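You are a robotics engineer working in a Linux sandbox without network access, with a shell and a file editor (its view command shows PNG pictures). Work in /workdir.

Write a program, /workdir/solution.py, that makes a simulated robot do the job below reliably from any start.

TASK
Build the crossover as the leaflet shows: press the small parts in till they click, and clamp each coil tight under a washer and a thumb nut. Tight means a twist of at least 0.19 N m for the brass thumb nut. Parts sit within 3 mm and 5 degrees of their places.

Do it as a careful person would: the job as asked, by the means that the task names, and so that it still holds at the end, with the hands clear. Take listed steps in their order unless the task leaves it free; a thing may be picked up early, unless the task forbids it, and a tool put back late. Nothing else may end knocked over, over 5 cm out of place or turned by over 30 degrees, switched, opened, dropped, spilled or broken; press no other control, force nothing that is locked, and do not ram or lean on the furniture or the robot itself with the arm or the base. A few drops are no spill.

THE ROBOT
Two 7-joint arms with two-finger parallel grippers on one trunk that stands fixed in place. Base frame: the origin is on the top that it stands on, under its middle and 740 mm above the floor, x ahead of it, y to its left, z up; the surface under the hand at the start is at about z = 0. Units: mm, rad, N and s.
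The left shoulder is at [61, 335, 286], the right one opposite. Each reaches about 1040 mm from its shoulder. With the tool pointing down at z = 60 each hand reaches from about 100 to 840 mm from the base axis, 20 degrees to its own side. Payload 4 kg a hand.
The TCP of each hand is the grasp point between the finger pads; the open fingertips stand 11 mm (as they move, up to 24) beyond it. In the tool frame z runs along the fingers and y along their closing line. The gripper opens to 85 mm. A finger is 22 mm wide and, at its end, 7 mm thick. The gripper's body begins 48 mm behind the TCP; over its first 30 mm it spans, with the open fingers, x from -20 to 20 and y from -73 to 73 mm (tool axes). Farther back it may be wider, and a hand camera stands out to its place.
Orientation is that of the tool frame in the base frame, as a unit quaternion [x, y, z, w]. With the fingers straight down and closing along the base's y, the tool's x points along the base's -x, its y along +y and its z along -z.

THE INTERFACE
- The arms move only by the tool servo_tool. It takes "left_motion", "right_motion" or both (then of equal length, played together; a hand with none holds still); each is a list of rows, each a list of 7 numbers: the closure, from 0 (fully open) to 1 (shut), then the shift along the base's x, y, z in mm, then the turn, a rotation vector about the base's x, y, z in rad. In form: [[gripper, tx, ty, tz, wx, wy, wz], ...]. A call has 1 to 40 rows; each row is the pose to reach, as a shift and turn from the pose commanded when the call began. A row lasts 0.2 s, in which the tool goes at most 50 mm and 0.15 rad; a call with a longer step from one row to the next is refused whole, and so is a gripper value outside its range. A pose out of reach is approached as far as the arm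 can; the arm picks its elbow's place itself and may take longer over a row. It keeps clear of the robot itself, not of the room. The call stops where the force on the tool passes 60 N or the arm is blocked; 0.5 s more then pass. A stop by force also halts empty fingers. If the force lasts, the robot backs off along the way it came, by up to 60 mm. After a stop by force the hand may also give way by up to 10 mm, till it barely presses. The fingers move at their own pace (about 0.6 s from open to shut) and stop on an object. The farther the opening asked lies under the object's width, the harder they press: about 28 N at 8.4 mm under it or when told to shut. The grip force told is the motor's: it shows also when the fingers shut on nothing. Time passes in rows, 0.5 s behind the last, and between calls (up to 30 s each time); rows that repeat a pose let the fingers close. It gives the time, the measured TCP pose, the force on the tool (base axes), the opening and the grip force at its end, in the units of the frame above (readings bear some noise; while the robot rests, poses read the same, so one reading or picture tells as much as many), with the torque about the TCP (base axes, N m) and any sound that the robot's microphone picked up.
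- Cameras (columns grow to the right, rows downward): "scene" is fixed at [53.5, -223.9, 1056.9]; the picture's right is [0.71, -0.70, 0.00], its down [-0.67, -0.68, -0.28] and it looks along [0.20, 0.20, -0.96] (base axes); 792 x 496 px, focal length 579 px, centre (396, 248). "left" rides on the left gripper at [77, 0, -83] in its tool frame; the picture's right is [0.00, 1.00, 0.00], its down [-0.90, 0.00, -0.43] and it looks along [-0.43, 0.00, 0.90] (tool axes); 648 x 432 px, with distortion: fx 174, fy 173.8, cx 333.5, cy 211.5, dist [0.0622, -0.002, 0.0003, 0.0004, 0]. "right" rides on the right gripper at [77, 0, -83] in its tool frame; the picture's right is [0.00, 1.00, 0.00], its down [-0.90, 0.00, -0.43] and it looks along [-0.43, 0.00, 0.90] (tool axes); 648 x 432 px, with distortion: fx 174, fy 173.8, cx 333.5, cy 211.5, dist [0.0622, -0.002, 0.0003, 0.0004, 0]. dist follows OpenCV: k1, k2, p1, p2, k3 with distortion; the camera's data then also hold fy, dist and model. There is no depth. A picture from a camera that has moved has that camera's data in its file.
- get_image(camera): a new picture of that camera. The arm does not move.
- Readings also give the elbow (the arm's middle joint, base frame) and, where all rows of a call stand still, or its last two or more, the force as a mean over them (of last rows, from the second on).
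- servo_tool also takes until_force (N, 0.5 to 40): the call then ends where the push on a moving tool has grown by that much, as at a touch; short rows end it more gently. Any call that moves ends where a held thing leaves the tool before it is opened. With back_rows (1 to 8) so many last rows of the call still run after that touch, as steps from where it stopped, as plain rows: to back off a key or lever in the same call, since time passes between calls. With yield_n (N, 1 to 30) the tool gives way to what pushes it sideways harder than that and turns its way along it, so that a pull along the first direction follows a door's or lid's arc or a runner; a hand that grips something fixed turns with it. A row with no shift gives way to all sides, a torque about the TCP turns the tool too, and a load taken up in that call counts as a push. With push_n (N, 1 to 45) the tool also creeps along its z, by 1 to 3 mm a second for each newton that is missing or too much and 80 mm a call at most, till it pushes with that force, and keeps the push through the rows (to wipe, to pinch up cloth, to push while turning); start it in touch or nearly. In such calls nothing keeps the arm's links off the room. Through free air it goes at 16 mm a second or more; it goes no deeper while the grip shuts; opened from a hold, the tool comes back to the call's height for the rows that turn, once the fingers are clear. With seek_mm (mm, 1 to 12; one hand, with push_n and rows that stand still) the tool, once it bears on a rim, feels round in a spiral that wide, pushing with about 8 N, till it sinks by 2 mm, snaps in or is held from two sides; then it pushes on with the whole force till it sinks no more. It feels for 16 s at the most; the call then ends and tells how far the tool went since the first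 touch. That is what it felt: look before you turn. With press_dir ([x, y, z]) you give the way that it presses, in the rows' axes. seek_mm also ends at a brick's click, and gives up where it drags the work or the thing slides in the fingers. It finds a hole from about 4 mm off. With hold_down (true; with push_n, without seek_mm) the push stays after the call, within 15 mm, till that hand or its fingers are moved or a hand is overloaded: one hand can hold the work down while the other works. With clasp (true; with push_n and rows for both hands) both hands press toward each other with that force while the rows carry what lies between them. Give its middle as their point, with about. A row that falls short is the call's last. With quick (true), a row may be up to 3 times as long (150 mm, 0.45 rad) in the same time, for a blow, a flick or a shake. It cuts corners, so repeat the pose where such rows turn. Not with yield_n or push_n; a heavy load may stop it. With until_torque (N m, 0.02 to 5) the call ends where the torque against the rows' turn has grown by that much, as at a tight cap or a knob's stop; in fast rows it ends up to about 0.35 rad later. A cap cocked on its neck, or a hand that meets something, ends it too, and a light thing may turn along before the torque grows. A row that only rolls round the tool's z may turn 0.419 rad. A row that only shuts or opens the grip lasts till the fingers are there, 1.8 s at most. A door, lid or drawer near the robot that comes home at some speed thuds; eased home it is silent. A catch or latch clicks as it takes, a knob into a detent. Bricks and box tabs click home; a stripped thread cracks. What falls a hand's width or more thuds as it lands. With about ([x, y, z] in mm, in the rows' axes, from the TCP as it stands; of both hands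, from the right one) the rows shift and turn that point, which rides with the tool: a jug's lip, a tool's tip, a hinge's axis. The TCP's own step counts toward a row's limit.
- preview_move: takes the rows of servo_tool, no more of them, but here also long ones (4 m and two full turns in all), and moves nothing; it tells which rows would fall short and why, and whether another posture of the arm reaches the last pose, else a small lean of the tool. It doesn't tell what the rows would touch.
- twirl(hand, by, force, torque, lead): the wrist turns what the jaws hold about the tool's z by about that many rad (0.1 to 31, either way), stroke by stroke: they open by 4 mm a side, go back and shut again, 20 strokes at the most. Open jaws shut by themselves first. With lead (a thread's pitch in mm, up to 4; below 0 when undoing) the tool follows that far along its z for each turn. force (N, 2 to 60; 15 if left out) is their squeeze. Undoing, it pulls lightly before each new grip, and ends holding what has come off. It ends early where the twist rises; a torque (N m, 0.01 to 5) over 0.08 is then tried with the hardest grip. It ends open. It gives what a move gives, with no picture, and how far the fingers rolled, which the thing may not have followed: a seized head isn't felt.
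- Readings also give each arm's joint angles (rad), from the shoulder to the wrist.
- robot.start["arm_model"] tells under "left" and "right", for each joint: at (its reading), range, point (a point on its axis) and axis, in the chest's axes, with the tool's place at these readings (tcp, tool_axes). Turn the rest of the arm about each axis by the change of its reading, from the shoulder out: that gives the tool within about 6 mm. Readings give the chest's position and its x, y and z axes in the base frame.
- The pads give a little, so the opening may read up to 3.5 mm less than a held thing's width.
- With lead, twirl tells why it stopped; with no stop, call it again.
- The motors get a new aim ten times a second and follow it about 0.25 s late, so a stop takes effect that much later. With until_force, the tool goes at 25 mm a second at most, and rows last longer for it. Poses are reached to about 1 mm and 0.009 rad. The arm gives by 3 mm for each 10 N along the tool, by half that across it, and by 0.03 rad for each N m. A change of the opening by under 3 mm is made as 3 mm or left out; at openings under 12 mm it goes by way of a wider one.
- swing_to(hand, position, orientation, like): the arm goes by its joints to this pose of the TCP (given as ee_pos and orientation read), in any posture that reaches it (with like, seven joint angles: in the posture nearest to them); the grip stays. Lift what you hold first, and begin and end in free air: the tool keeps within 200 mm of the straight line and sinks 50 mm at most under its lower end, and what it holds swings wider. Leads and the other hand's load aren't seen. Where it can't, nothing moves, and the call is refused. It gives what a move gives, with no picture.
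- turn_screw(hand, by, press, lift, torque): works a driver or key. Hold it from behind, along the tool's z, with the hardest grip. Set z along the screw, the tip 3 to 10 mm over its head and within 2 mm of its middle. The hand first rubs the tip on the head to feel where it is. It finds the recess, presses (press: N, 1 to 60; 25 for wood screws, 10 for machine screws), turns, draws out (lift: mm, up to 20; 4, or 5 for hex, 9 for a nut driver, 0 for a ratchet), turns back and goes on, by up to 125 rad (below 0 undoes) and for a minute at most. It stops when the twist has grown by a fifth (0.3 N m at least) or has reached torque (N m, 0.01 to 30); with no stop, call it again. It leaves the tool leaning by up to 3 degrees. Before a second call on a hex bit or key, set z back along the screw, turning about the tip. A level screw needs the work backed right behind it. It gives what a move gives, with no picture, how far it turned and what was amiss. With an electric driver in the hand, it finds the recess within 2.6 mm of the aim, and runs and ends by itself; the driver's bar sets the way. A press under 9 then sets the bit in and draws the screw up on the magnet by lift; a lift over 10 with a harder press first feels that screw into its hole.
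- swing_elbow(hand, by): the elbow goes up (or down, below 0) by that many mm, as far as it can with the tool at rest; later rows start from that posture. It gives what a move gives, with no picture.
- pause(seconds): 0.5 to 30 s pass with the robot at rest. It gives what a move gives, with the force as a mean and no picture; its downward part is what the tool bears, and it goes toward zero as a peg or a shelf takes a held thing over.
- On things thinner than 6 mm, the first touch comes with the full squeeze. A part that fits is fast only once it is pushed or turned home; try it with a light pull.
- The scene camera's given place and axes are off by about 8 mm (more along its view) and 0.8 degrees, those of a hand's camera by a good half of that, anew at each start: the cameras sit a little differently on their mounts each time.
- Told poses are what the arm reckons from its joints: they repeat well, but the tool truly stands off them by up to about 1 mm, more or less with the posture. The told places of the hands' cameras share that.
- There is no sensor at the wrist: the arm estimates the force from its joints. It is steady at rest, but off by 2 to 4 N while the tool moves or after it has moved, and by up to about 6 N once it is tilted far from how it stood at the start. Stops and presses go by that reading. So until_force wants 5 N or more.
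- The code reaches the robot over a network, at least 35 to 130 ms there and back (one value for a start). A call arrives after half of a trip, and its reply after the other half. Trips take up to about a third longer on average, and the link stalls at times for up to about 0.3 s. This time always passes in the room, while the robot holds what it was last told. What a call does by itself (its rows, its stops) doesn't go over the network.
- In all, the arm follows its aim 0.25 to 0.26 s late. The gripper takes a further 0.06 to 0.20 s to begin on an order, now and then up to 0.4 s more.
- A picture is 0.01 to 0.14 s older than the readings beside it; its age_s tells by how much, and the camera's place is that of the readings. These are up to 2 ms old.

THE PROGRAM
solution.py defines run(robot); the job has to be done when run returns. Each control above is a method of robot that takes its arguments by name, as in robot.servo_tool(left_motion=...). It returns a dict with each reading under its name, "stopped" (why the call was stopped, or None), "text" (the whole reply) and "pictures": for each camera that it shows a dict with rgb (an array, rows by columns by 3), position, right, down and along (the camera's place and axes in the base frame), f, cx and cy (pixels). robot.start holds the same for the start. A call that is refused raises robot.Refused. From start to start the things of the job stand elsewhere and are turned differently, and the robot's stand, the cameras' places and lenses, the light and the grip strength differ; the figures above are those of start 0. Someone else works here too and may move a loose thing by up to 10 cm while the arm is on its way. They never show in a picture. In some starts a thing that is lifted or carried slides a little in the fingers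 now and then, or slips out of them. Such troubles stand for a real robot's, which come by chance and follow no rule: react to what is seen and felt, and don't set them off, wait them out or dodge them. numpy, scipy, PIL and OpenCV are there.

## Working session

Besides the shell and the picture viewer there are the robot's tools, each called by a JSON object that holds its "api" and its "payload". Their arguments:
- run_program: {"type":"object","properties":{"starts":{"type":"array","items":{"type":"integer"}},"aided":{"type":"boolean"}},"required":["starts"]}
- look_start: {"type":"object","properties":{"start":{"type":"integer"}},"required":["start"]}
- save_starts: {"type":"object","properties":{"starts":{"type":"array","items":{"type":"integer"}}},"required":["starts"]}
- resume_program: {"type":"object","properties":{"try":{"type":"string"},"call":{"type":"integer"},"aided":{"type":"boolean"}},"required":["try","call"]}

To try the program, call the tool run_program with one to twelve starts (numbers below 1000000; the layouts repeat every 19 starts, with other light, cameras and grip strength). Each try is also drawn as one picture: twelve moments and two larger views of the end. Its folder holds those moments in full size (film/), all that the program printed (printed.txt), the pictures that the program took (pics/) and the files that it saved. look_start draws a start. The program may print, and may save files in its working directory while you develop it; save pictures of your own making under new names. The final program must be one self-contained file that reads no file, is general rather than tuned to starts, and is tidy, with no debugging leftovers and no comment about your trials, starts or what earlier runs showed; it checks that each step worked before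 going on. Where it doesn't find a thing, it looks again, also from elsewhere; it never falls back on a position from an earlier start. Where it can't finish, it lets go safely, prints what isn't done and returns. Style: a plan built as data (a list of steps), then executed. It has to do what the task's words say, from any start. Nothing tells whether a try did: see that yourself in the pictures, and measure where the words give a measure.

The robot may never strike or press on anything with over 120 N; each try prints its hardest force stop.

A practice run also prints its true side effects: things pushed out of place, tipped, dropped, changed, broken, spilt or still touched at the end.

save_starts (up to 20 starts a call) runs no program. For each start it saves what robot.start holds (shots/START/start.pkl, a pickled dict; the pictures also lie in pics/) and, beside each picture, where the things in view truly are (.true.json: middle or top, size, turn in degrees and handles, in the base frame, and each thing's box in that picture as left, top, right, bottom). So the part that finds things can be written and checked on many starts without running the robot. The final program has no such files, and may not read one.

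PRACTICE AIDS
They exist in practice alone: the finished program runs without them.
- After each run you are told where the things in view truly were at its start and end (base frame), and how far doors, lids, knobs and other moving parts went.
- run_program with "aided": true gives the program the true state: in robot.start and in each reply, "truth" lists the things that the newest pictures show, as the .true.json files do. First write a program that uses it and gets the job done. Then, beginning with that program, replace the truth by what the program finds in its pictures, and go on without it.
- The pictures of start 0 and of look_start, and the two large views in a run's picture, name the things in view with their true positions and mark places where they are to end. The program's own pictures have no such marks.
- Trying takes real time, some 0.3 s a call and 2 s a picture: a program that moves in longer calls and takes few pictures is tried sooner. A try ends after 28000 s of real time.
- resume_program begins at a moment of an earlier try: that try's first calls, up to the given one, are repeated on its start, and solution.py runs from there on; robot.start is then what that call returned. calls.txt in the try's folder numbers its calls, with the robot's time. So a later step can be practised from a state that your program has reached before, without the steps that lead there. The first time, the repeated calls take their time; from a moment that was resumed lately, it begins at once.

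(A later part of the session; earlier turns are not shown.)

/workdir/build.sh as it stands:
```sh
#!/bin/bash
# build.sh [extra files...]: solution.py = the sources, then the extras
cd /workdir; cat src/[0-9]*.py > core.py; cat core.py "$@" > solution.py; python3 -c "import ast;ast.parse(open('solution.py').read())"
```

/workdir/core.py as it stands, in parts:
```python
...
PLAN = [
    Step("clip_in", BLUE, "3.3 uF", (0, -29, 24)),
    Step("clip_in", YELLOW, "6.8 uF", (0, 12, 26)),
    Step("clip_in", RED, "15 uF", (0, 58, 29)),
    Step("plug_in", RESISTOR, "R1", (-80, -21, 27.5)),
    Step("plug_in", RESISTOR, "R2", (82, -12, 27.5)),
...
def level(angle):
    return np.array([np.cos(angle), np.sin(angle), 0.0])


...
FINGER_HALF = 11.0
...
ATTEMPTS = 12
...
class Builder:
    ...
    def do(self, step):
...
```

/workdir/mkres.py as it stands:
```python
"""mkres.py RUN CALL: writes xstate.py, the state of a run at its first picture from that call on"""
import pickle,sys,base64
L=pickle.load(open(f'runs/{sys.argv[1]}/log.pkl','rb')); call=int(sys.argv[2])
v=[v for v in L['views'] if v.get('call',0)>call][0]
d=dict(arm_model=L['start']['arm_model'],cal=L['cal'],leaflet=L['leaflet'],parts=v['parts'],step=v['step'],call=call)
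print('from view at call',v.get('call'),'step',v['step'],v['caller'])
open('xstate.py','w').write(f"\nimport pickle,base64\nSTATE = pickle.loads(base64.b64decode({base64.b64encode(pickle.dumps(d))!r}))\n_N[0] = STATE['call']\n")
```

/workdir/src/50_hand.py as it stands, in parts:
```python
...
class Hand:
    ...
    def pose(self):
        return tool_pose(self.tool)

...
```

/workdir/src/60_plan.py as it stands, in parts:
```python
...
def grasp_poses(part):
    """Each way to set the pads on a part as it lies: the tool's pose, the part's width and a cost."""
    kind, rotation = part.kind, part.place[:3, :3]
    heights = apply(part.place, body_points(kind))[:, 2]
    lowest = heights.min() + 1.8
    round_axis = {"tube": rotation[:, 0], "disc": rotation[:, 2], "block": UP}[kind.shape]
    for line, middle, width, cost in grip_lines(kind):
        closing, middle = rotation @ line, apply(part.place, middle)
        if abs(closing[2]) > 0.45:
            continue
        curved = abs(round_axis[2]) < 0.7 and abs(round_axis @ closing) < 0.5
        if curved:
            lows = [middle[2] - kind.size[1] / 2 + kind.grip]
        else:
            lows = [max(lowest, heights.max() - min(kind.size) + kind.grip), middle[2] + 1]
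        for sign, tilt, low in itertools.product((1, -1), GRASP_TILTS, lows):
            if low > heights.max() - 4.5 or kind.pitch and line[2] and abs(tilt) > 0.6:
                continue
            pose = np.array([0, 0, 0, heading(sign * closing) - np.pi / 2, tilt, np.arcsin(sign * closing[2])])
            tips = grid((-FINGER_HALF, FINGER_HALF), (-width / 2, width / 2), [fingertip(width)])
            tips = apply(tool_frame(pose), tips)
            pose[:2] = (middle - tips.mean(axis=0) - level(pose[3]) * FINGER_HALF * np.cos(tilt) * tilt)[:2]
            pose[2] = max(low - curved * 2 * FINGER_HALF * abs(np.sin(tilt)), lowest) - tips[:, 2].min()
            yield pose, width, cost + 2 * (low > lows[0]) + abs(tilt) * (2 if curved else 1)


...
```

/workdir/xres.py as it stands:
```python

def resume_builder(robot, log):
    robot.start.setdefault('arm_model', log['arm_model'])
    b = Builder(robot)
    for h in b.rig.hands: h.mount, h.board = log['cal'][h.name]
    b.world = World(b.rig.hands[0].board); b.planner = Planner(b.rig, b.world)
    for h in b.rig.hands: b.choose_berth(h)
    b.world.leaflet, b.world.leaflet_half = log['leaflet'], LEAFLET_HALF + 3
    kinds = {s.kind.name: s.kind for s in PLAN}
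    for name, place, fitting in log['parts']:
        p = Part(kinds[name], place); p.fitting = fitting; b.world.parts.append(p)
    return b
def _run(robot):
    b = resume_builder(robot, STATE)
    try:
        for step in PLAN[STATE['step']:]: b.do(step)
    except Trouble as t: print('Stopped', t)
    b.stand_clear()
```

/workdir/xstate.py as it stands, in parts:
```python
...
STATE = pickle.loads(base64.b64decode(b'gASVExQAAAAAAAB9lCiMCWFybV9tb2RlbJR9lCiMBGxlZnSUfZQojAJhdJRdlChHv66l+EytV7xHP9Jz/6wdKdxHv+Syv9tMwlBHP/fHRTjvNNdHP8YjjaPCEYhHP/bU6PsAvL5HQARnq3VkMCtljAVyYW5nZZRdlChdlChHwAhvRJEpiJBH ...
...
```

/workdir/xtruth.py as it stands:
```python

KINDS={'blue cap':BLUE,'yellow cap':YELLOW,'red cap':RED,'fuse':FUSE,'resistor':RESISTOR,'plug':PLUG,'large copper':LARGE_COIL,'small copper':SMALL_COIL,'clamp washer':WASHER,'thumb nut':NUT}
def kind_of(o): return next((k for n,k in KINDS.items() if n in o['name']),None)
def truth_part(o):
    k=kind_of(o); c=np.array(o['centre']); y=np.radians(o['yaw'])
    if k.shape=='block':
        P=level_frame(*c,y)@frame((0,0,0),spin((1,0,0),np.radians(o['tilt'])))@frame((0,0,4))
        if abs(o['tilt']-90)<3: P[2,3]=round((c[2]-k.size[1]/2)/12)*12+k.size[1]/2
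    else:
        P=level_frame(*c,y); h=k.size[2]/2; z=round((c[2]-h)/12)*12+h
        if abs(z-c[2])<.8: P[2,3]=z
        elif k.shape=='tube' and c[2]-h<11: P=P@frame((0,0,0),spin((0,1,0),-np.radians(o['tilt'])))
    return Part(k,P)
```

```bash
cd /workdir; awk '$1>=160 && $1<=260' runs/020_start1/trace.txt | cut -c1-330 | sed 's/array//; s/  */ /g'
```

```text
160 307.9 l go<lay_down<try_step<do (4, ([ 0.33, 0.19, 0.19, 36.3 , 0. , 0. , -0. ])) -> [ 180.7 -179.6 58.8 2.09 -0. 0. ] w 56.8 F [-1.2, 1.3, 1.9] Tz 0.02 
161 309.0 l go<drive<park<pick (2, ([ 0.33, 0.6 , 0.4 , 32.81, -0. , -0. , -0. ])) -> [ 180.7 -179.2 91.8 2.09 0. 0. ] w 56.8 F [-2.1, 2.2, 2.1] Tz 0.01 
162 312.7 l swing<drive<park<pick None -> [526.1 225.5 221.1 3.07 -0. 0.01] w 56.8 F [-1.7, 3.3, 2.2] Tz -0.01 
163 316.3 l swing<drive<park<pick None -> [309.6 643. 334.3 -2.24 0. -0. ] w 56.8 F [-1.3, 2.3, 1.9] Tz 0.0 
164 317.5 r set_opening<drive<pick (1, ([0.27, 0. , 0. , 0. , 0. , 0. , 0. ])) -> [ 309.5 -642.7 334.1 2.24 -0. -0. ] w 62.4 F [-0.1, 0.2, 0.0] Tz 0.05 
165 322.6 r swing<drive<pick<try_step None -> [ 308.4 -499. 229.3 1.06 -0. 0. ] w 62.4 F [-0.3, 0.8, -0.2] Tz 0.14 
166 327.6 r swing<drive<pick<try_step None -> [ 191.3 -199.3 58.8 -1.04 -0.92 -0. ] w 62.4 F [1.9, -0.2, -0.3] Tz 0.14 
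168 328.5 r go<pick<try_step (1, ([ 0.27, 1.05, -1.2 , -8. , 0. , 0. , 0. ])) -> [ 192.2 -201.8 51.2 -1.04 -0.92 0. ] w 62.4 F [1.9, 0.4, -0.1] Tz 0.17 
169 330.5 r feel_to<pick (7, ([ 0.27, 0. , 0. , -28. , 0. , 0. , 0. ])) {'until_force': 10} -> [ 192. -200.8 23.4 -1.04 -0.92 -0. ] w 62.4 F [1.0, 0.9, 1.0] Tz 0.11 
170 332.0 r set_opening<pick<try_step (1, ([1., 0., 0., 0., 0., 0., 0.])) -> [ 192.1 -200.9 23.4 -1.04 -0.92 -0. ] w 48.0 F [1.0, 0.8, 1.0] Tz 0.1 
172 333.3 r go<pick<try_step (3, ([ 1., 0., 0., 36., 0., 0., 0.])) -> [ 192.1 -201.5 59.1 -1.05 -0.92 0. ] w 48.0 F [1.4, 2.0, -1.7] Tz 0.15 
173 340.8 r swing<drive<carry<over_seat<plug_in None -> [ 352.4 -262.2 229. 1.58 -0. 0. ] w 48.0 F [-1.0, 1.3, 0.9] Tz 0.03 
174 343.4 r swing<drive<carry<over_seat<plug_in None -> [426.4 -77.6 196.2 2.34 0.25 0.19] w 48.0 F [1.3, 1.5, -0.3] Tz -0.07 
175 346.1 r swing<drive<carry<over_seat<plug_in None -> [385.7 100.3 108.2 3.14 0.64 -0. ] w 47.6 F [3.3, 1.3, -0.3] Tz 0.01 
176 347.3 r go<drive<carry<over_seat (3, ([ 1. , 0. , 0. , -44.21, 0. , 0. , 0. ])) -> [385.7 100. 64.8 3.14 0.64 -0. ] w 47.6 F [3.7, 2.4, 1.3] Tz 0.0 
178 348.2 r go<over_seat<plug_in<try_step (1, ([ 1., 0., 0., -3., 0., 0., 0.])) -> [385.4 100.1 61. 3.14 0.64 -0. ] w 47.6 F [3.7, 1.6, 0.6] Tz -0.03 
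179 350.4 r feel_to<lower<feel_in (6, ([ 1., 0., 0., -13., 0., 0., 0.])) {'until_force': 10} -> [388.5 100. 56.5 3.14 0.64 -0. ] w 48.0 F [5.5, 2.4, 1.4] Tz -0.06 stopped in row 6 (right hand): the force on the tool changed by as much as was asked; the commanded pose now lies on the row's line, as far 
180 352.0 r feel_to<lower<feel_in (4, ([ 1. , -2.5 , -0.07, -7.82, -0. , 0.01, 0. ])) {'until_force': 10} -> [388.3 99.7 56.3 -3.14 0.64 -0. ] w 48.0 F [4.4, 0.8, 1.4] Tz -0.11 stopped in row 4 (right hand): the force on the tool changed by as much as was asked; the commanded pose now lies on the row's line, 
181 363.1 r feel_in<plug_in<try_step<do (2, ([1., 0., 0., 0., 0., 0., 0.])) {'push_n': 9, 'seek_mm': 4} -> [391. 101. 55.2 3.12 0.65 0.02] w 48.0 F [3.9, -0.3, 3.0] Tz -0.01 stopped in row 2 (right hand): it sank and bears again, or is held from two sides; the commanded pose is now the measured one {'the right 
182 364.3 r feel_to<lower<feel_in (3, ([ 1. , 0. , 0. , -6.52, 0.02, -0. , 0.02])) {'until_force': 10} -> [392.9 101.2 52.9 3.13 0.65 -0. ] w 48.0 F [5.4, -1.6, 10.4] Tz -0.09 
183 366.2 r feel_to<plug_in<try_step (4, ([ 1. , 1.9, 0.2, -5. , 0. , 0. , 0. ])) {'until_force': 20} -> [399.8 99.8 51.1 3.13 0.65 -0. ] w 0.0 F [1.8, 0.7, 1.0] Tz -0.19 stopped in row 4 (right hand): the held thing left the tool; the commanded pose is now the measured one {'stopped in row 4 (right hand)':
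184 367.2 r set_opening<let_go<plug_in<try_step (1, ([0.89, 0. , 0. , 0. , 0. , 0. , 0. ])) -> [400.6 99.5 51.2 3.13 0.65 -0. ] w 9.9 F [2.3, 1.2, 1.2] Tz -0.17 
185 368.5 r go<press_home<plug_in<try_step (3, ([ 0.89, 0.8 , -0.3 , 27.1 , 0. , 0. , 0. ])) -> [401.5 100. 78.8 3.13 0.64 -0. ] w 9.9 F [2.4, 1.8, 0.4] Tz 0.05 
186 370.1 r go<press_home<plug_in<try_step (5, ([ 1. , -31.5 , 0.42, 3.68, -0.01, -0.65, -0. ])) -> [370.3 100.1 82.6 3.12 0. -0.01] w 0.0 F [-1.1, 0.6, -0.1] Tz 0.1 
187 370.9 r go<press_home<plug_in<try_step (1, ([ 1. , -1.2 , -0.18, -0.72, -0.01, 0. , 0.01])) -> [368.7 100.1 81.2 3.13 -0.01 0.01] w 0.0 F [0.3, 1.7, -0.4] Tz 0.09 
188 371.7 r go<press_home<plug_in<try_step (1, ([ 1., 0., 0., -13., 0., 0., 0.])) -> [368.3 100. 68.3 3.13 -0. 0.01] w 0.0 F [0.0, -0.5, 0.7] Tz 0.12 
189 375.7 r feel_to<press_home<plug_in (17, ([ 1., 0., 0., -25., 0., 0., 0.])) {'until_force': 24} -> [368.7 100.3 51.8 3.13 -0.01 0.01] w 0.0 F [-4.7, -3.0, 16.8] Tz -0.03 
190 377.1 r feel_to<press_home<plug_in (4, ([ 1., 0., 0., -6., 0., 0., 0.])) {'until_force': 36} -> [368.7 100.5 51.7 3.13 -0.01 0.01] w 0.0 F [-7.6, -6.5, 27.8] Tz -0.06 
191 378.1 r go<recover<do (2, ([ 1. , -0.4 , 0.58, 22.12, -0.01, -0.01, 0. ])) -> [368.2 100.5 59.8 3.14 -0.01 0.02] w 0.0 F [0.0, 3.2, 1.7] Tz 0.03 
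192 379.1 r go<drive<travel<look_over (2, ([ 1. , -0.5 , 0. , 36.33, -0.01, 0. , 0. ])) -> [367.5 99.9 96.5 3.14 -0.01 0.02] w 0.0 F [0.8, 1.9, 0.3] Tz -0.1 
193 381.7 r swing<drive<travel<look_over<search_near None -> [334.1 100.3 128.1 3.14 -0.3 0. ] w 0.0 F [-0.9, -0.2, 0.5] Tz 0.01 
194 383.1 r set_opening<look_over<search_near<recover (1, ([0., 0., 0., 0., 0., 0., 0.])) -> [333.9 100.4 128. 3.14 -0.3 0. ] w 84.8 F [-0.9, -0.2, 0.5] Tz 0.01 
196 386.5 r swing<drive<travel<look_over<search_near None -> [410.4 145.5 108.1 1.94 -0.3 -0. ] w 84.8 F [0.5, 1.4, 1.9] Tz -0.09 
198 391.2 r swing<drive<park<pick None -> [ 438.8 -296.7 168.8 2.08 -0. 0. ] w 84.8 F [-0.6, 2.2, 0.9] Tz -0.03 
199 395.3 r swing<drive<park<pick None -> [ 309.9 -642.9 334.5 2.24 0. -0. ] w 85.3 F [-0.5, 0.5, -0.8] Tz -0.03 
200 396.3 l set_opening<drive<pick (1, ([0.27, 0. , 0. , 0. , 0. , 0. , 0. ])) -> [310. 642.7 334. -2.24 0. -0. ] w 62.0 F [-1.6, 2.1, 2.2] Tz 0.01 
201 398.8 l swing<drive<pick<try_step None -> [476.8 393.9 214.6 -2.71 0.3 0.05] w 62.0 F [-1.0, 1.3, 1.1] Tz 0.22 
202 401.2 l swing<drive<pick<try_step None -> [400.2 99.1 93.1 3.13 0.6 -0.01] w 62.0 F [-0.8, 2.5, 2.0] Tz 0.29 
203 402.0 l go<drive<pick (1, ([ 0.27, 0. , 0. , -9.49, 0. , 0. , 0. ])) -> [400.7 99.6 83.7 3.13 0.6 -0. ] w 62.0 F [-5.5, 2.7, 2.0] Tz 0.39 
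205 405.5 l go<drive<park<pick (1, ([ 0.27, 0.43, -0.21, 9.52, 0. , -0. , 0. ])) -> [400.8 99.7 92.9 3.13 0.6 -0. ] w 62.0 F [-2.8, 2.5, -1.8] Tz 0.24 
206 408.1 l swing<drive<park<pick None -> [476.5 394.6 216.1 -2.71 0.29 0.06] w 62.0 F [-2.1, 2.7, 2.5] Tz 0.32 
207 410.5 l swing<drive<park<pick None -> [310.3 643.1 334.5 -2.24 0. -0. ] w 62.0 F [-0.9, 0.8, 1.9] Tz 0.03 
208 411.7 r set_opening<drive<pick (1, ([0.27, 0. , 0. , 0. , 0. , 0. , 0. ])) -> [ 310.2 -642.6 334.2 2.24 0. -0. ] w 62.0 F [-0.5, 0.5, -0.8] Tz -0.03 
209 415.6 r swing<drive<pick<try_step None -> [ 528.6 -365.8 212.8 2.49 -0.33 0.3 ] w 62.0 F [-0.2, 0.4, 2.0] Tz -0.1 
210 419.4 r swing<drive<pick<try_step None -> [351.3 101.1 93.1 3.14 -0.6 -0. ] w 62.0 F [-2.3, 0.6, 1.8] Tz 0.08 
211 420.3 r go<drive<pick (1, ([ 0.27, 0. , 0. , -12.61, 0. , 0. , 0. ])) -> [351.6 101.3 80.4 3.14 -0.6 -0. ] w 62.0 F [-3.9, 0.9, 1.8] Tz 0.06 
213 421.2 r go<pick<try_step (1, ([ 0.27, 0. , 0. , -8. , 0. , 0. , 0. ])) -> [351.5 100.9 72.4 3.14 -0.6 -0. ] w 62.0 F [-2.5, 1.6, 1.6] Tz 0.0 
214 423.4 r feel_to<pick (8, ([ 0.27, 0. , 0. , -28. , 0. , 0. , 0. ])) {'until_force': 10} -> [351.3 101.1 44.3 3.14 -0.6 -0. ] w 62.0 F [-3.5, 0.7, 1.2] Tz -0.09 
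215 424.6 r set_opening<pick<try_step (1, ([1., 0., 0., 0., 0., 0., 0.])) -> [351.3 101.2 44.4 3.14 -0.6 -0. ] w 0.0 F [-3.6, 0.7, 1.2] Tz -0.1 
216 426.0 r set_opening<pick<try_step (1, ([0.27, 0. , 0. , 0. , 0. , 0. , 0. ])) -> [351.2 101.2 44.4 3.14 -0.6 -0. ] w 62.0 F [-3.5, 0.7, 1.2] Tz -0.1 
217 427.0 r go<recover<do (2, ([ 0.27, -0.45, 0.2 , 15.55, 0. , -0. , -0. ])) -> [351.5 100.9 60.4 3.14 -0.6 -0. ] w 62.0 F [-2.7, 0.1, 0.4] Tz -0.07 
218 428.0 r go<drive<travel<look_over (2, ([ 0.27, 0.3 , -0.3 , 33.15, 0. , 0. , 0. ])) -> [351.6 100.4 93.4 3.14 -0.6 -0. ] w 62.0 F [-4.8, 1.1, -0.7] Tz -0.04 
219 430.7 r swing<drive<travel<look_over<search_near None -> [326.5 100.8 128.8 3.14 -0.3 -0. ] w 62.0 F [-1.7, 1.8, 0.1] Tz 0.04 
220 431.9 r set_opening<look_over<search_near<recover (1, ([0., 0., 0., 0., 0., 0., 0.])) -> [326.5 100.9 128. 3.14 -0.3 -0. ] w 85.3 F [-1.1, 1.3, 0.3] Tz 0.05 
222 435.3 r swing<drive<travel<look_over<search_near None -> [402.8 147.1 107.8 1.94 -0.3 0. ] w 85.3 F [-1.6, 1.7, 2.5] Tz -0.01 
224 466.7 r set_opening<drive<pick (1, ([0.27, 0. , 0. , 0. , 0. , 0. , 0. ])) -> [402.7 147.1 107.8 1.94 -0.3 0. ] w 62.0 F [-1.6, 1.6, 2.5] Tz -0.01 
225 474.6 r swing<drive<pick<try_step None -> [296.2 -32.6 169. -2.15 0. 0. ] w 62.0 F [-1.6, 1.1, 0.0] Tz -0.07 
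226 482.2 r swing<drive<pick<try_step None -> [392.9 100.4 92.9 -0. -0.6 0. ] w 62.0 F [0.7, -0.4, 1.1] Tz -0.25 
227 483.0 r go<drive<pick (1, ([ 0.27, 0. , 0. , -12.61, 0. , 0. , 0. ])) -> [392. 101.1 79.9 0. -0.6 -0. ] w 62.0 F [1.7, 0.7, 1.6] Tz -0.09 
229 484.0 r go<pick<try_step (1, ([ 0.27, 0. , 0. , -8. , 0. , 0. , 0. ])) -> [392.3 100.6 72.3 -0. -0.6 0. ] w 62.0 F [1.5, 1.9, 0.1] Tz 0.05 
230 486.0 r feel_to<pick (7, ([ 0.27, 0. , 0. , -28. , 0. , 0. , 0. ])) {'until_force': 10} -> [392.2 100.7 44.2 0. -0.6 -0. ] w 62.0 F [2.3, 1.0, 2.0] Tz 0.03 
231 487.5 r set_opening<pick<try_step (1, ([1., 0., 0., 0., 0., 0., 0.])) -> [392.4 100.7 44.4 0. -0.6 -0. ] w 48.0 F [1.3, 1.2, 2.2] Tz 0.03 
233 488.8 r go<pick<try_step (3, ([ 1., 0., 0., 36., 0., 0., 0.])) -> [392.4 100.9 80.9 -0. -0.6 0. ] w 48.0 F [2.3, 3.2, -0.8] Tz 0.13 
234 489.8 r go<drive<carry<lay_down (2, ([ 1. , -0.07, -0.1 , 24.09, -0. , -0. , -0. ])) -> [392.3 100.6 105.1 0. -0.6 -0. ] w 48.0 F [2.6, -0.2, -0.7] Tz -0.3 
235 499.1 r swing<drive<carry<lay_down<try_step None -> [277.4 57.7 81.5 -2.35 0.66 0.07] w 48.0 F [1.2, 2.2, 1.7] Tz -0.09 
236 508.6 r swing<drive<carry<lay_down<try_step None -> [219.4 3. 97.4 1.57 -0.88 0. ] w 48.0 F [0.7, 0.1, 2.9] Tz -0.3 
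237 509.6 r go<drive<carry<lay_down (2, ([ 1., 0., 0., -36., 0., 0., 0.])) -> [219.5 3.5 61.4 1.57 -0.88 0. ] w 48.0 F [0.3, 1.6, 3.3] Tz -0.19 
238 512.5 r feel_to<lay_down<try_step (10, ([ 1. , 0. , 0. , -36.5, 0. , 0. , 0. ])) {'until_force': 8} -> [219.2 3.4 30. 1.57 -0.88 0. ] w 48.0 F [-0.5, 0.6, 4.6] Tz -0.15 stopped in row 10 (right hand): the force on the tool changed by as much as was asked; the commanded pose now lies on the row's 
239 513.6 r set_opening<let_go<lay_down<try_step (1, ([0.33, 0. , 0. , 0. , 0. , 0. , 0. ])) -> [219.2 3.3 29.9 1.57 -0.88 0. ] w 56.8 F [-0.5, 0.6, 3.5] Tz -0.15 
240 514.9 r go<lay_down<try_step<do (3, ([ 0.33, 0. , -0.1 , 35.9 , 0. , 0. , 0. ])) -> [219.3 3.3 65.7 1.57 -0.88 0. ] w 56.8 F [0.2, 1.9, 2.2] Tz -0.28 
241 515.9 r go<drive<park<pick (2, ([ 0.33, 0.1 , 0. , 26.89, 0. , -0. , -0. ])) -> [219.1 3.1 92.8 1.57 -0.88 0. ] w 56.8 F [0.3, 1.4, 2.1] Tz -0.24 
242 520.8 r swing<drive<park<pick None -> [ 459.4 -281.3 207.3 1.88 -0.04 0.43] w 56.8 F [0.8, 1.2, 1.0] Tz -0.14 
243 525.6 r swing<drive<park<pick None -> [ 309.3 -643. 334.1 2.24 0. -0. ] w 56.8 F [-1.1, 0.4, 0.1] Tz 0.04 
244 526.4 l set_opening<drive<pick (1, ([0.27, 0. , 0. , 0. , 0. , 0. , 0. ])) -> [310.2 643.2 334.4 -2.25 0. -0. ] w 62.0 F [-0.9, 0.6, 1.8] Tz 0.0 
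245 531.4 l swing<drive<pick<try_step None -> [478.3 272.9 215.5 -1.89 -0.06 -0.46] w 62.0 F [-2.0, 2.4, 1.6] Tz 0.16 
246 536.4 l swing<drive<pick<try_step None -> [219.3 -42.9 91.5 -1.57 -0.92 -0. ] w 62.0 F [-4.1, 1.3, 1.9] Tz -0.35 
247 537.4 l go<drive<pick (2, ([ 0.27, 0. , 0. , -32.37, 0. , 0. , 0. ])) -> [218.9 -42.9 59.7 -1.57 -0.92 -0. ] w 62.0 F [-2.6, 2.8, 0.2] Tz -0.12 
249 538.3 l go<pick<try_step (1, ([ 0.27, -0.23, -5.91, -8. , 0. , 0. , 0. ])) -> [219.4 -48.5 51.3 -1.57 -0.92 -0. ] w 62.0 F [-3.5, 3.8, -0.1] Tz -0.23 
250 540.5 l feel_to<pick (8, ([ 0.27, 0. , 0. , -28. , 0. , 0. , 0. ])) {'until_force': 10} -> [219.1 -48.2 23.2 -1.57 -0.92 -0. ] w 62.0 F [-2.5, 6.0, -0.5] Tz -0.18 
251 541.7 l set_opening<pick<try_step (1, ([1., 0., 0., 0., 0., 0., 0.])) -> [219. -48.9 23.5 -1.57 -0.92 -0. ] w 0.0 F [-3.6, 5.4, -1.6] Tz -0.31 
252 543.1 l set_opening<pick<try_step (1, ([0.27, 0. , 0. , 0. , 0. , 0. , 0. ])) -> [219. -48.9 23.4 -1.57 -0.92 -0. ] w 62.0 F [-3.6, 5.4, -1.6] Tz -0.3 
253 544.5 l go<recover<do (4, ([ 0.27, 0. , -0.05, 36.72, -0. , 0. , -0. ])) -> [219.2 -49.1 60.2 -1.57 -0.92 -0. ] w 62.0 F [-2.5, 3.7, 0.0] Tz -0.23 
254 545.5 l go<drive<travel<look_over (2, ([ 0.27, 0.2 , -0.2 , 31.81, 0. , 0. , 0. ])) -> [219. -49. 91.8 -1.57 -0.92 -0. ] w 62.0 F [-5.3, 6.5, 1.8] Tz -0.6 
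255 548.1 l swing<drive<travel<look_over<search_near None -> [218.9 -75.2 128. -1.57 -0.3 0. ] w 62.0 F [-2.2, 2.2, 2.1] Tz -0.02 
256 549.3 l set_opening<look_over<search_near<recover (1, ([0., 0., 0., 0., 0., 0., 0.])) -> [218.9 -75.2 127.9 -1.57 -0.3 0. ] w 84.8 F [-2.1, 2.3, 2.0] Tz -0.01 
258 558.2 l swing<drive<travel<look_over<search_near None -> [262. -60.4 115.7 2.17 0.27 0. ] w 84.8 F [-2.4, 0.4, 1.3] Tz -0.02 
259 566.9 l swing<drive<travel<look_over<search_near None -> [309.2 -43.7 108.2 -0.37 -0.3 0. ] w 84.8 F [-2.4, 3.3, 1.8] Tz 0.12 
```

```bash
cd /workdir; python3 - <<'E'
p='src/60_plan.py'; s=open(p).read()
s=s.replace("(middle - tips.mean(axis=0) - level(pose[3]) * FINGER_HALF * np.cos(tilt) * tilt)[:2]","(middle - tips.mean(axis=0) + level(pose[3]) * FINGER_HALF * np.cos(tilt) * tilt)[:2]")
open(p,'w').write(s)
E
bash fk.sh 0 | grep -v "^   "; python3 mkres.py 020_start1 144;  ./build.sh xtruth.py xlog.py xaid.py xres.py xstate.py
```

```text
0 0 9s sim 676 calls 362 pics 86 prep 0s/22p r:blue *l:yell l:yell r:red r:resi *l:resi l:resi l:fuse *r:term r:term *l:term(t0.0 r0.9) l:term l:larg l:smal l:wash r:wash l:thum r:thum
1 0 7s sim 683 calls 353 pics 86 prep 0s/22p r:blue r:yell *l:red l:red *l:resi r:resi *r:resi r:resi l:fuse r:term *l:term l:term l:larg r:smal r:wash l:wash l:thum l:thum
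2 0 7s sim 717 calls 368 pics 86 prep 0s/22p l:blue l:yell *l:red l:red r:resi *l:resi l:resi r:fuse l:term *r:term(t0.3 r1.6) l:term l:larg l:smal r:wash *l:wash r:wash l:thum r:thum
3 0 15s sim 723 calls 401 pics 91 prep 0s/21p r:blue l:yell *l:red l:red *l:resi l:resi *r:resi l:resi *r:fuse(t0.0 r0.6) l:fuse *l:term l:term *l:term r:term l:larg l:smal l:wash l:wash l:thum *r:thum r:thum
4 0 9s sim 610 calls 347 pics 86 prep 0s/22p r:blue l:yell r:red *r:resi r:resi *r:resi r:resi l:fuse *l:term l:term *r:term r:term l:larg l:smal l:wash l:wash l:thum l:thum
5 0 8s sim 622 calls 342 pics 82 prep 0s/22p r:blue r:yell r:red l:resi none r:fuse *l:term r:term *l:term r:term l:larg *r:smal r:smal r:wash *l:wash l:wash r:thum r:thum
6 0 9s sim 680 calls 364 pics 86 prep 0s/22p r:blue r:yell r:red r:resi *l:resi l:resi r:fuse *l:term r:term *l:term(t0.6 r-5.0) l:term l:larg r:smal r:wash l:wash l:thum *r:thum r:thum
7 0 23s sim 700 calls 397 pics 92 prep 0s/22p r:blue r:yell *l:red l:red l:resi *l:resi *l:resi[15s] r:resi r:fuse *r:term l:term *r:term l:term l:larg l:smal *r:wash r:wash *r:wash r:wash l:thum l:thum
8 0 22s sim 770 calls 387 pics 87 prep 0s/21p r:blue l:yell *r:red r:red *l:resi[5s] l:resi *r:resi[8s] r:resi r:fuse *l:term r:term *l:term(t0.0 r1.8) l:term l:larg r:smal r:wash l:wash r:thum l:thum
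9 0 10s sim 669 calls 356 pics 85 prep 0s/21p r:blue r:yell r:red *r:resi l:resi *l:resi l:resi r:fuse *r:term[5s] r:term *r:term l:term l:larg r:smal l:wash r:wash l:thum l:thum
10 0 9s sim 654 calls 349 pics 85 prep 0s/21p *l:blue l:blue r:yell r:red *r:resi r:resi *r:resi l:resi r:fuse l:term *l:term l:term l:larg l:smal l:wash r:wash l:thum l:thum
11 0 8s sim 639 calls 346 pics 81 prep 0s/21p l:blue l:yell r:red r:resi *l:resi l:resi *l:fuse l:fuse *r:term(t-1.0 r0.8)[3s] r:term *l:term l:term r:larg l:smal l:wash none l:thum r:thum
12 0 8s sim 620 calls 340 pics 81 prep 0s/21p r:blue r:yell(t0.0 r1.6) r:red *r:resi l:resi *r:resi r:resi r:fuse l:term l:term *r:larg r:larg none r:wash *r:wash r:wash r:thum r:thum
13 0 6s sim 689 calls 371 pics 87 prep 0s/21p r:blue r:yell *l:red l:red *l:resi l:resi *l:resi l:resi l:fuse *r:term l:term *r:term l:term l:larg l:smal r:wash l:wash l:thum r:thum
14 0 8s sim 641 calls 353 pics 86 prep 0s/22p r:blue r:yell(t0.0 r2.1) r:red r:resi *l:resi l:resi r:fuse *r:term r:term(t-0.9 r2.1) *r:term l:term l:larg l:smal r:wash *l:wash r:wash l:thum l:thum
15 0 6s sim 653 calls 354 pics 86 prep 0s/22p *l:blue(t0.3 r1.4) r:blue l:yell *l:red l:red r:resi r:resi r:fuse *l:term l:term *r:term r:term l:larg l:smal l:wash r:wash r:thum l:thum
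16 0 9s sim 682 calls 360 pics 87 prep 0s/21p r:blue r:yell l:red *l:resi l:resi *r:resi r:resi l:fuse *r:term l:term *r:term(t-0.9 r1.7) l:term l:larg l:smal l:wash r:wash r:thum *r:thum r:thum
17 0 11s sim 669 calls 360 pics 85 prep 0s/21p r:blue l:yell l:red *l:resi l:resi *r:resi r:resi l:fuse l:term *l:term l:term l:larg l:smal r:wash l:wash r:thum *l:thum r:thum
18 0 4s sim 489 calls 285 pics 76 prep 0s/22p r:blue r:yell(t0.0 r2.2) r:red l:resi none r:fuse r:term *r:term l:term l:larg l:smal l:wash l:wash l:thum r:thum
from view at call 149 step 3 pick
```

```bash
cd /workdir; cat > x7.py <<'E'

def _run(robot):
    b = resume_builder(robot, STATE)
    global ATTEMPTS; ATTEMPTS = 3
    for k in (3, 5, 6, 8, 10, 12):
        try: b.do(PLAN[k])
        except Trouble as t: print('Stopped', t)
E
./build.sh xtruth.py xlog.py xaid.py xres.py xstate.py x7.py
```

```text
(no output)
```

{"api": "resume_program", "payload": {"try": "020_start1", "call": 144, "aided": true}}

```text
start 1: the program ran to its end; ended at 759 s after 175 calls; force stops 0; side effects: none; picture: runs/021_start1/film.png
truly, at the start (base frame, mm): large copper coil middle [573.0, 322.0, 13.0], turned 1.0 degrees; nylon clamp washer middle [283.0, 225.0, 4.0], turned -77.0 degrees; small copper coil middle [181.0, 238.0, 10.0], turned 122.0 degrees; nylon clamp washer middle [245.0, 38.0, 4.0], turned -25.0 degrees; brass thumb nut middle [395.0, 264.0, 8.0], turned -106.0 degrees; brass thumb nut middle [319.0, 292.0, 8.0], turned 85.0 degrees; red capacitor middle [306.0, -364.0, 13.0], turned -52.0 degrees; yellow capacitor middle [396.0, -314.0, 22.0], turned -177.0 degrees; blue capacitor middle [210.0, -73.0, 8.0], turned 83.0 degrees; cartridge fuse middle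 [169.0, 91.0, 6.0], turned 129.0 degrees; ceramic resistor middle [369.0, -387.0, 7.0], turned -100.0 degrees; ceramic resistor middle [172.0, -183.0, 7.0], turned -140.0 degrees; terminal plug middle [172.0, -283.0, 8.0], turned -18.0 degrees; terminal plug middle [250.0, -107.0, 8.0], turned 179.0 degrees; leaflet middle [633.0, 0.0, 133.0], turned -90.0 degrees; spine board middle [390.0, -436.0, 50.0], turned 0.0 degrees
truly, at the end (base frame, mm): large copper coil middle [427.0, 101.0, 25.0], turned -67.0 degrees; nylon clamp washer middle [427.0, 101.0, 42.0], turned 23.0 degrees; small copper coil middle [181.0, 238.0, 10.0], turned 122.0 degrees; nylon clamp washer middle [245.0, 38.0, 4.0], turned -25.0 degrees; brass thumb nut middle [428.0, 101.0, 53.0], turned 150.0 degrees; brass thumb nut middle [319.0, 292.0, 8.0], turned 85.0 degrees; red capacitor middle [448.0, 20.0, 29.0], turned -90.0 degrees; yellow capacitor middle [402.0, 21.0, 26.0], turned -90.0 degrees; blue capacitor middle [361.0, 21.0, 24.0], turned 90.0 degrees; cartridge fuse middle [332.0, -62.0, 22.0], turned -90.0 degrees; ceramic resistor middle [369.0, -387.0, 7.0], turned -100.0 degrees; ceramic resistor middle [369.0, 101.0, 24.0], turned -90.0 degrees; terminal plug middle [172.0, -283.0, 8.0], turned -18.0 degrees; terminal plug middle [326.0, 101.0, 26.0], turned -90.0 degrees; crossover board middle [390.0, 21.0, 27.0], turned -90.0 degrees; leaflet middle [633.0, 0.0, 133.0], turned -90.0 degrees
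-- 3 resistor t=267 view 0 call 144
   pick left at [ 169. -180.    6.] yaw/tilt [-0.87  0.  ] w 48 rank 4.9 rest [ 180. -180.]
   held off [-0.18 -0.15  0.5 ] yaw -140.0 tilt 90 w 48.0
   pick right at [ 180. -180.    6.] yaw/tilt [-1.05 -1.04] w 48 rank 3.7 rest None
   held off [0.04 0.02 0.5 ] yaw 30.0 tilt 90 w 48.0
   held off [0.3  0.42 0.86] yaw -90.0 tilt 0 w 48.0
   seated (array([-0.1 ,  1.08, -3.29]), -90.0, 0) ['snap']
-- 5 fuse t=383 view 6 call 190
   pick left at [169.  91.   6.] yaw/tilt [-0.89  0.  ] w 12 rank 4.9 rest None
   held off [-0.06 -0.05 -0.  ] yaw 129.0 tilt 2 w 12.0
   held off [-0.24 -1.64  0.8 ] yaw -90.0 tilt 2 w 12.0
   seated (array([ 2.58, -0.41,  0.01]), -90.0, 16) ['snap']
-- 6 terminal plug t=430 view 10 call 216
   pick right at [ 250. -103.    8.] yaw/tilt [ 1.55 -0.92] w 27 rank 4.0 rest None
   held off [ 0.24 -0.01  0.5 ] yaw 179.0 tilt 90 w 26.7
   held off [-0.1  -0.18 -0.  ] yaw -90.0 tilt 0 w 26.7
   seated (array([-0.1 ,  1.09, -3.79]), -90.0, 0) ['snap']
-- 8 large coil t=476 view 14 call 241
   pick left at [573. 322.  13.] yaw/tilt [-2.34  0.  ] w 54 rank 5.0 rest None
   held off [0.85 0.15 0.  ] yaw 1.0 tilt 0 w 51.9
   held off [0.41 0.24 0.4 ] yaw -67.0 tilt 0 w 51.9
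   seated (array([0.31, 0.15, 0.01]), -67.0, 0) []
-- 10 washer t=509 view 18 call 264
   pick right at [283. 225.   4.] yaw/tilt [-4.09  0.  ] w 28 rank 5.0 rest None
   held off [ 0.28 -0.8   0.  ] yaw -77.0 tilt 0 w 27.6
   held off [-0.2  -0.16  0.1 ] yaw 22.0 tilt 0 w 27.6
   seated (array([-0.1 ,  1.06,  0.21]), 22.0, 0) []
-- 12 thumb nut t=545 view 22 call 286
   pick left at [395. 264.   8.] yaw/tilt [-2.24  0.  ] w 26 rank 5.0 rest None
   held off [-0.03 -0.97  0.5 ] yaw -106.0 tilt 1 w 25.6
   held off [-0.33  0.23  0.6 ] yaw -180.0 tilt 1 w 25.6
   twirl None 16.406 [0.5 0.5 3.8]
   twirl None 15.708 [0.2 0.4 2.7]
   twirl the twist at the wrist rose to the torque asked for 5.603 [ 0.7 -0.2  1.9]
   tighten 25.6 [(25.2, -0.03), (25.6, 0.33), (25.6, 0.12), (26.0, 0.15), (26.0, 0.1), (26.0, 0.22), (26.0, 0.18), (25.6, 0.2), (25.2, 0.13)] 0.05 ['', '', '', '', '', '', '', '', '', '', '', '']
   seated (array([ 1.31,  0.15, -0.49]), 150.0, 0) []
real 708 s; sounds []
```

```bash
cd /workdir; grep -E "plug_in|clip_in|slide_on|screw_on|feel_in" runs/021_start1/trace.txt | grep -v "swing<" | sed 's/array//; s/  */ /g; s/stopped in row//; s/the commanded pose.*//; s/the force on the tool changed by as much as was asked/FORCE/; s/<try_step//; s/<do//' | cut -c1-250
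```

```text
178 347.4 r go<over_seat<plug_in (1, ([ 1., 0., 0., -3., 0., 0., 0.])) -> [383.7 99.4 51.4 3.14 0.53 -0. ] w 48.0 F [2.7, 2.6, 2.1] Tz -0.02 
179 349.4 r feel_to<lower<feel_in (6, ([ 1., 0., 0., -13., 0., 0., 0.])) {'until_force': 10} -> [384.4 100.2 46.8 3.14 0.53 -0. ] w 48.0 F [1.0, 1.4, 2.2] Tz -0.03  6 (right hand): FORCE; 
180 351.0 r feel_to<lower<feel_in (4, ([ 1. , -0.2 , -0.27, -8.25, -0. , -0. , 0. ])) {'until_force': 10} -> [384.6 100.2 46.4 3.14 0.54 -0. ] w 48.0 F [0.9, 2.0, 2.2] Tz -0.02  4 (right hand): FORCE; 
181 368.2 r feel_in<plug_in (2, ([1., 0., 0., 0., 0., 0., 0.])) {'push_n': 9, 'seek_mm': 4} -> [383.4 100. 43.7 3.12 0.53 -0. ] w 48.0 F [1.3, 1.5, 7.3] Tz -0.22 {'the right tool went since the first touch': [-0.8, 0.0, -2.5]}
182 369.7 r feel_to<lower<feel_in (3, ([ 1. , 0. , 0. , -5.15, -0. , -0. , 0.02])) {'until_force': 10} -> [383.3 99.8 44.1 3.12 0.54 -0. ] w 48.0 F [0.9, 3.6, 3.2] Tz -0.39  3 (right hand): FORCE; 
183 371.9 r feel_to<plug_in (8, ([ 1. , 0. , 0. , -10.55, -0. , -0. , 0.02])) {'until_force': 20} -> [383.6 100.1 43.8 3.14 0.54 -0. ] w 48.0 F [-3.5, -0.7, 21.0] Tz -0.58 
184 373.9 r set_opening<let_go<plug_in (1, ([0.33, 0. , 0. , 0. , 0. , 0. , 0. ])) -> [383.7 99.8 44.1 3.13 0.54 -0. ] w 56.8 F [1.5, 1.3, 0.9] Tz -0.09 
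185 375.3 r go<press_home<plug_in (4, ([ 0.33, 0.4 , 0. , 37.55, 0. , 0.01, -0.01])) -> [383.8 98.7 70.6 -3.14 0.53 0. ] w 56.8 F [1.8, 1.2, -1.2] Tz -0.1 
186 376.9 r go<press_home<plug_in (5, ([ 1. , -14.6 , 0.12, 10.78, -0.01, -0.54, -0. ])) -> [369.1 99.1 81.4 3.14 -0. 0.01] w 0.0 F [1.3, 0.7, -2.3] Tz -0.05 
187 377.7 r go<press_home<plug_in (1, ([ 1., 0., 0., -13., 0., 0., 0.])) -> [369.5 99.4 68.4 3.14 -0. 0.01] w 0.0 F [1.6, 2.0, 0.6] Tz -0.02 
188 381.8 r feel_to<press_home<plug_in (17, ([ 1., 0., 0., -25., 0., 0., 0.])) {'until_force': 24} -> [369.1 99.8 57.8 3.14 -0. 0.01] w 0.0 F [-0.2, 1.3, 2.2] Tz 0.01  17 (right hand): FORCE; 
208 417.8 l go<over_seat<clip_in (1, ([ 1. , 0.24, 1.64, -3.8 , 0. , 0. , 0. ])) -> [329.6 -60.4 57.6 1.57 0. 0. ] w 12.0 F [-1.9, 2.0, 2.9] Tz 0.07 
209 419.6 l feel_to<lower<clip_in (6, ([ 1., 0., 0., -13., 0., 0., 0.])) {'until_force': 10} -> [330.9 -60.5 47.4 1.57 -0. 0. ] w 12.0 F [-0.8, 3.8, 7.8] Tz -0.02 
210 421.1 l set_opening<let_go<clip_in (1, ([0.75, 0. , 0. , 0. , 0. , 0. , 0. ])) -> [330.9 -60.5 47.2 1.57 0. 0. ] w 20.9 F [-2.3, 2.5, 2.9] Tz 0.01 
211 422.3 l go<press_home<clip_in (3, ([ 0.75, 1.24, -0.41, 28.61, -0. , 0. , -0. ])) -> [330.5 -60.3 73.1 1.57 0. 0. ] w 20.9 F [-1.1, 0.6, 1.7] Tz 0.07 
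212 423.6 l go<press_home<clip_in (1, ([ 1. , -1.48, -1.09, 2.88, 0. , -0. , 0. ])) -> [329.4 -61.4 76.2 1.57 0. 0. ] w 0.0 F [-2.2, 1.0, 1.0] Tz 0.02 
213 424.4 l go<press_home<clip_in (1, ([ 1., 0., 0., -13., 0., 0., 0.])) -> [328.9 -61.9 62.7 1.57 0. 0. ] w 0.0 F [-2.4, 1.2, 0.8] Tz 0.06 
214 428.4 l feel_to<press_home<clip_in (17, ([ 1., 0., 0., -25., 0., 0., 0.])) {'until_force': 24} -> [330.5 -62.7 50. 1.57 -0. -0. ] w 0.0 F [-3.5, 4.0, 23.7] Tz 0.14 snap 
235 466.9 r go<over_seat<plug_in (1, ([ 1., 0., 0., -3., 0., 0., 0.])) -> [343.3 100.4 54.1 -3.14 0.65 0. ] w 26.7 F [2.7, 1.7, 0.6] Tz -0.13 
236 468.8 r feel_to<lower<feel_in (6, ([ 1., 0., 0., -13., 0., 0., 0.])) {'until_force': 10} -> [343.3 100.4 49.3 -3.14 0.65 0. ] w 26.7 F [0.9, 0.7, 2.8] Tz -0.18  6 (right hand): FORCE; 
237 470.4 r feel_to<lower<feel_in (4, ([ 1. , -0. , -0.48, -7.91, 0. , 0. , -0. ])) {'until_force': 10} -> [343.3 100.5 47.3 -3.14 0.66 -0. ] w 26.7 F [1.8, 1.2, -0.2] Tz -0.23  4 (right hand): FORCE; 
238 472.7 r feel_to<plug_in (8, ([ 1. , 0. , 0. , -10.91, -0. , -0.01, -0. ])) {'until_force': 20} -> [343.1 100.3 42.6 3.14 0.65 -0. ] w 26.7 F [4.8, 1.2, 7.1] Tz -0.16 snap 
239 474.1 r set_opening<let_go<plug_in (1, ([0.58, 0. , 0. , 0. , 0. , 0. , 0. ])) -> [343. 100.3 42.3 3.14 0.65 0. ] w 36.0 F [4.3, 0.7, 0.0] Tz -0.19 
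260 501.7 l go<over_seat<slide_on (1, ([ 1., 0., 0., -3., 0., 0., 0.])) -> [426.3 100.7 85.6 2.76 0. -0. ] w 51.9 F [-1.8, 1.7, 0.3] Tz 0.04 
261 506.1 l feel_to<lower<feel_in (19, ([ 1., 0., 0., -46., 0., 0., 0.])) {'until_force': 10} -> [427.1 100.5 40.9 2.76 0. -0. ] w 51.9 F [-2.0, 2.2, 3.8] Tz 0.01 
262 507.7 l set_opening<let_go<slide_on (1, ([0.28, 0. , 0. , 0. , 0. , 0. , 0. ])) -> [427.1 100.5 41.1 2.76 0. -0. ] w 60.8 F [-1.0, 1.8, 2.0] Tz 0.02 
282 540.7 r go<over_seat<slide_on (1, ([ 1., 0., 0., -3., 0., 0., 0.])) -> [427.7 99.7 82.3 -2.36 0. -0. ] w 27.6 F [1.0, 0.4, -0.5] Tz -0.01 
283 543.0 r feel_to<lower<feel_in (8, ([ 1., 0., 0., -20., 0., 0., 0.])) {'until_force': 10} -> [427.8 100.1 63.9 -2.36 -0. -0. ] w 27.6 F [-0.6, 0.5, 2.7] Tz 0.0 
284 544.0 r set_opening<let_go<slide_on (1, ([0.57, 0. , 0. , 0. , 0. , 0. , 0. ])) -> [427.6 99.9 62.4 -2.36 -0. -0. ] w 36.4 F [-0.4, 0.7, 0.5] Tz 0.0 
302 569.4 l go<over_seat<screw_on (1, ([ 1., 0., 0., -3., 0., 0., 0.])) -> [427.2 100.5 84.5 2.75 0. -0. ] w 25.6 F [-1.2, 3.1, 0.5] Tz 0.0 
303 571.1 l feel_to<lower<feel_in (5, ([ 1., 0., 0., -12., 0., 0., 0.])) {'until_force': 10} -> [427.6 100.7 79.5 2.75 -0. -0. ] w 25.6 F [-0.2, 1.7, 2.0] Tz -0.04  5 (left hand): FORCE; 
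304 572.1 l set_opening<let_go<screw_on (1, ([0.59, 0. , 0. , 0. , 0. , 0. , 0. ])) -> [426.6 100.7 79.5 2.75 -0. -0. ] w 34.4 F [-2.4, 3.0, 1.1] Tz 0.01 
305 635.2 l screw_on None -> [427.2 101.3 77.5 -1.09 0. -0.01] w 38.4 F [-2.7, 2.1, 0.9] Tz 0.11 {'fingers rolled': 16.406, 'strokes': 6}
306 706.8 l screw_on None -> [426.9 101.2 76.4 -1.1 -0. -0.01] w 38.4 F [-2.4, -0.1, 0.6] Tz 0.07 {'fingers rolled': 15.708, 'strokes': 6}
307 746.1 l screw_on None -> [427.4 100.6 75.6 0.27 -0.01 -0. ] w 38.4 F [-4.4, 2.5, 2.3] Tz -0.1 the twist at the wrist rose to the torque asked for {'fingers rolled': 5.603, 'strokes': 4}
308 747.1 l set_opening<screw_on (1, ([1., 0., 0., 0., 0., 0., 0.])) -> [427.5 100.5 75.7 0.27 -0.01 -0. ] w 25.2 F [-4.2, 3.0, 3.2] Tz -0.03 
309 748.3 l screw_on (3, ([ 1. , 0. , 0. , 0. , -0. , -0. , -0.06])) -> [427.7 100.6 75.6 0.22 -0.01 -0. ] w 25.6 F [-3.7, 3.4, 2.1] Tz 0.33 
310 749.5 l screw_on (3, ([ 1. , 0. , 0. , 0. , 0. , -0. , -0.06])) -> [427.6 100.5 75.6 0.16 -0.01 -0. ] w 25.6 F [-2.6, 2.6, -0.2] Tz 0.12 
311 750.7 l screw_on (3, ([ 1. , 0. , 0. , 0. , 0. , 0. , -0.06])) -> [427.8 100.5 75.6 0.1 -0.01 0. ] w 26.0 F [-1.3, 0.9, 1.8] Tz 0.15 
312 751.9 l screw_on (3, ([ 1. , 0. , 0. , 0. , 0. , -0. , -0.06])) -> [427.5 100.4 75.6 0.04 -0.01 0. ] w 26.0 F [-1.2, 0.7, 3.0] Tz 0.1 
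313 753.1 l screw_on (3, ([ 1. , 0. , 0. , 0. , -0. , 0. , -0.06])) -> [427.8 100.4 75.5 -0.02 -0.01 0. ] w 26.0 F [-0.2, 1.4, 1.4] Tz 0.22 
314 754.3 l screw_on (3, ([ 1. , 0. , 0. , 0. , 0. , -0. , -0.06])) -> [427.5 100.3 75.5 -0.08 -0.01 0. ] w 26.0 F [-1.1, 2.4, 3.3] Tz 0.18 
315 755.5 l screw_on (3, ([ 1. , 0. , 0. , 0. , 0. , -0. , -0.06])) -> [427.7 100.3 75.5 -0.15 -0.01 0. ] w 25.6 F [-2.9, 2.5, 2.6] Tz 0.2 
316 756.8 l screw_on (3, ([ 1. , 0. , 0. , 0. , 0. , 0. , -0.06])) -> [427.4 100.3 75.5 -0.21 -0. 0. ] w 25.2 F [-1.4, 1.4, 2.0] Tz 0.13 
317 757.8 l set_opening<screw_on (1, ([0.58, 0. , 0. , 0. , 0. , 0. , 0. ])) -> [427.4 100.3 75.5 -0.21 -0. 0. ] w 35.1 F [-1.3, 0.8, 1.1] Tz 0.05 
```

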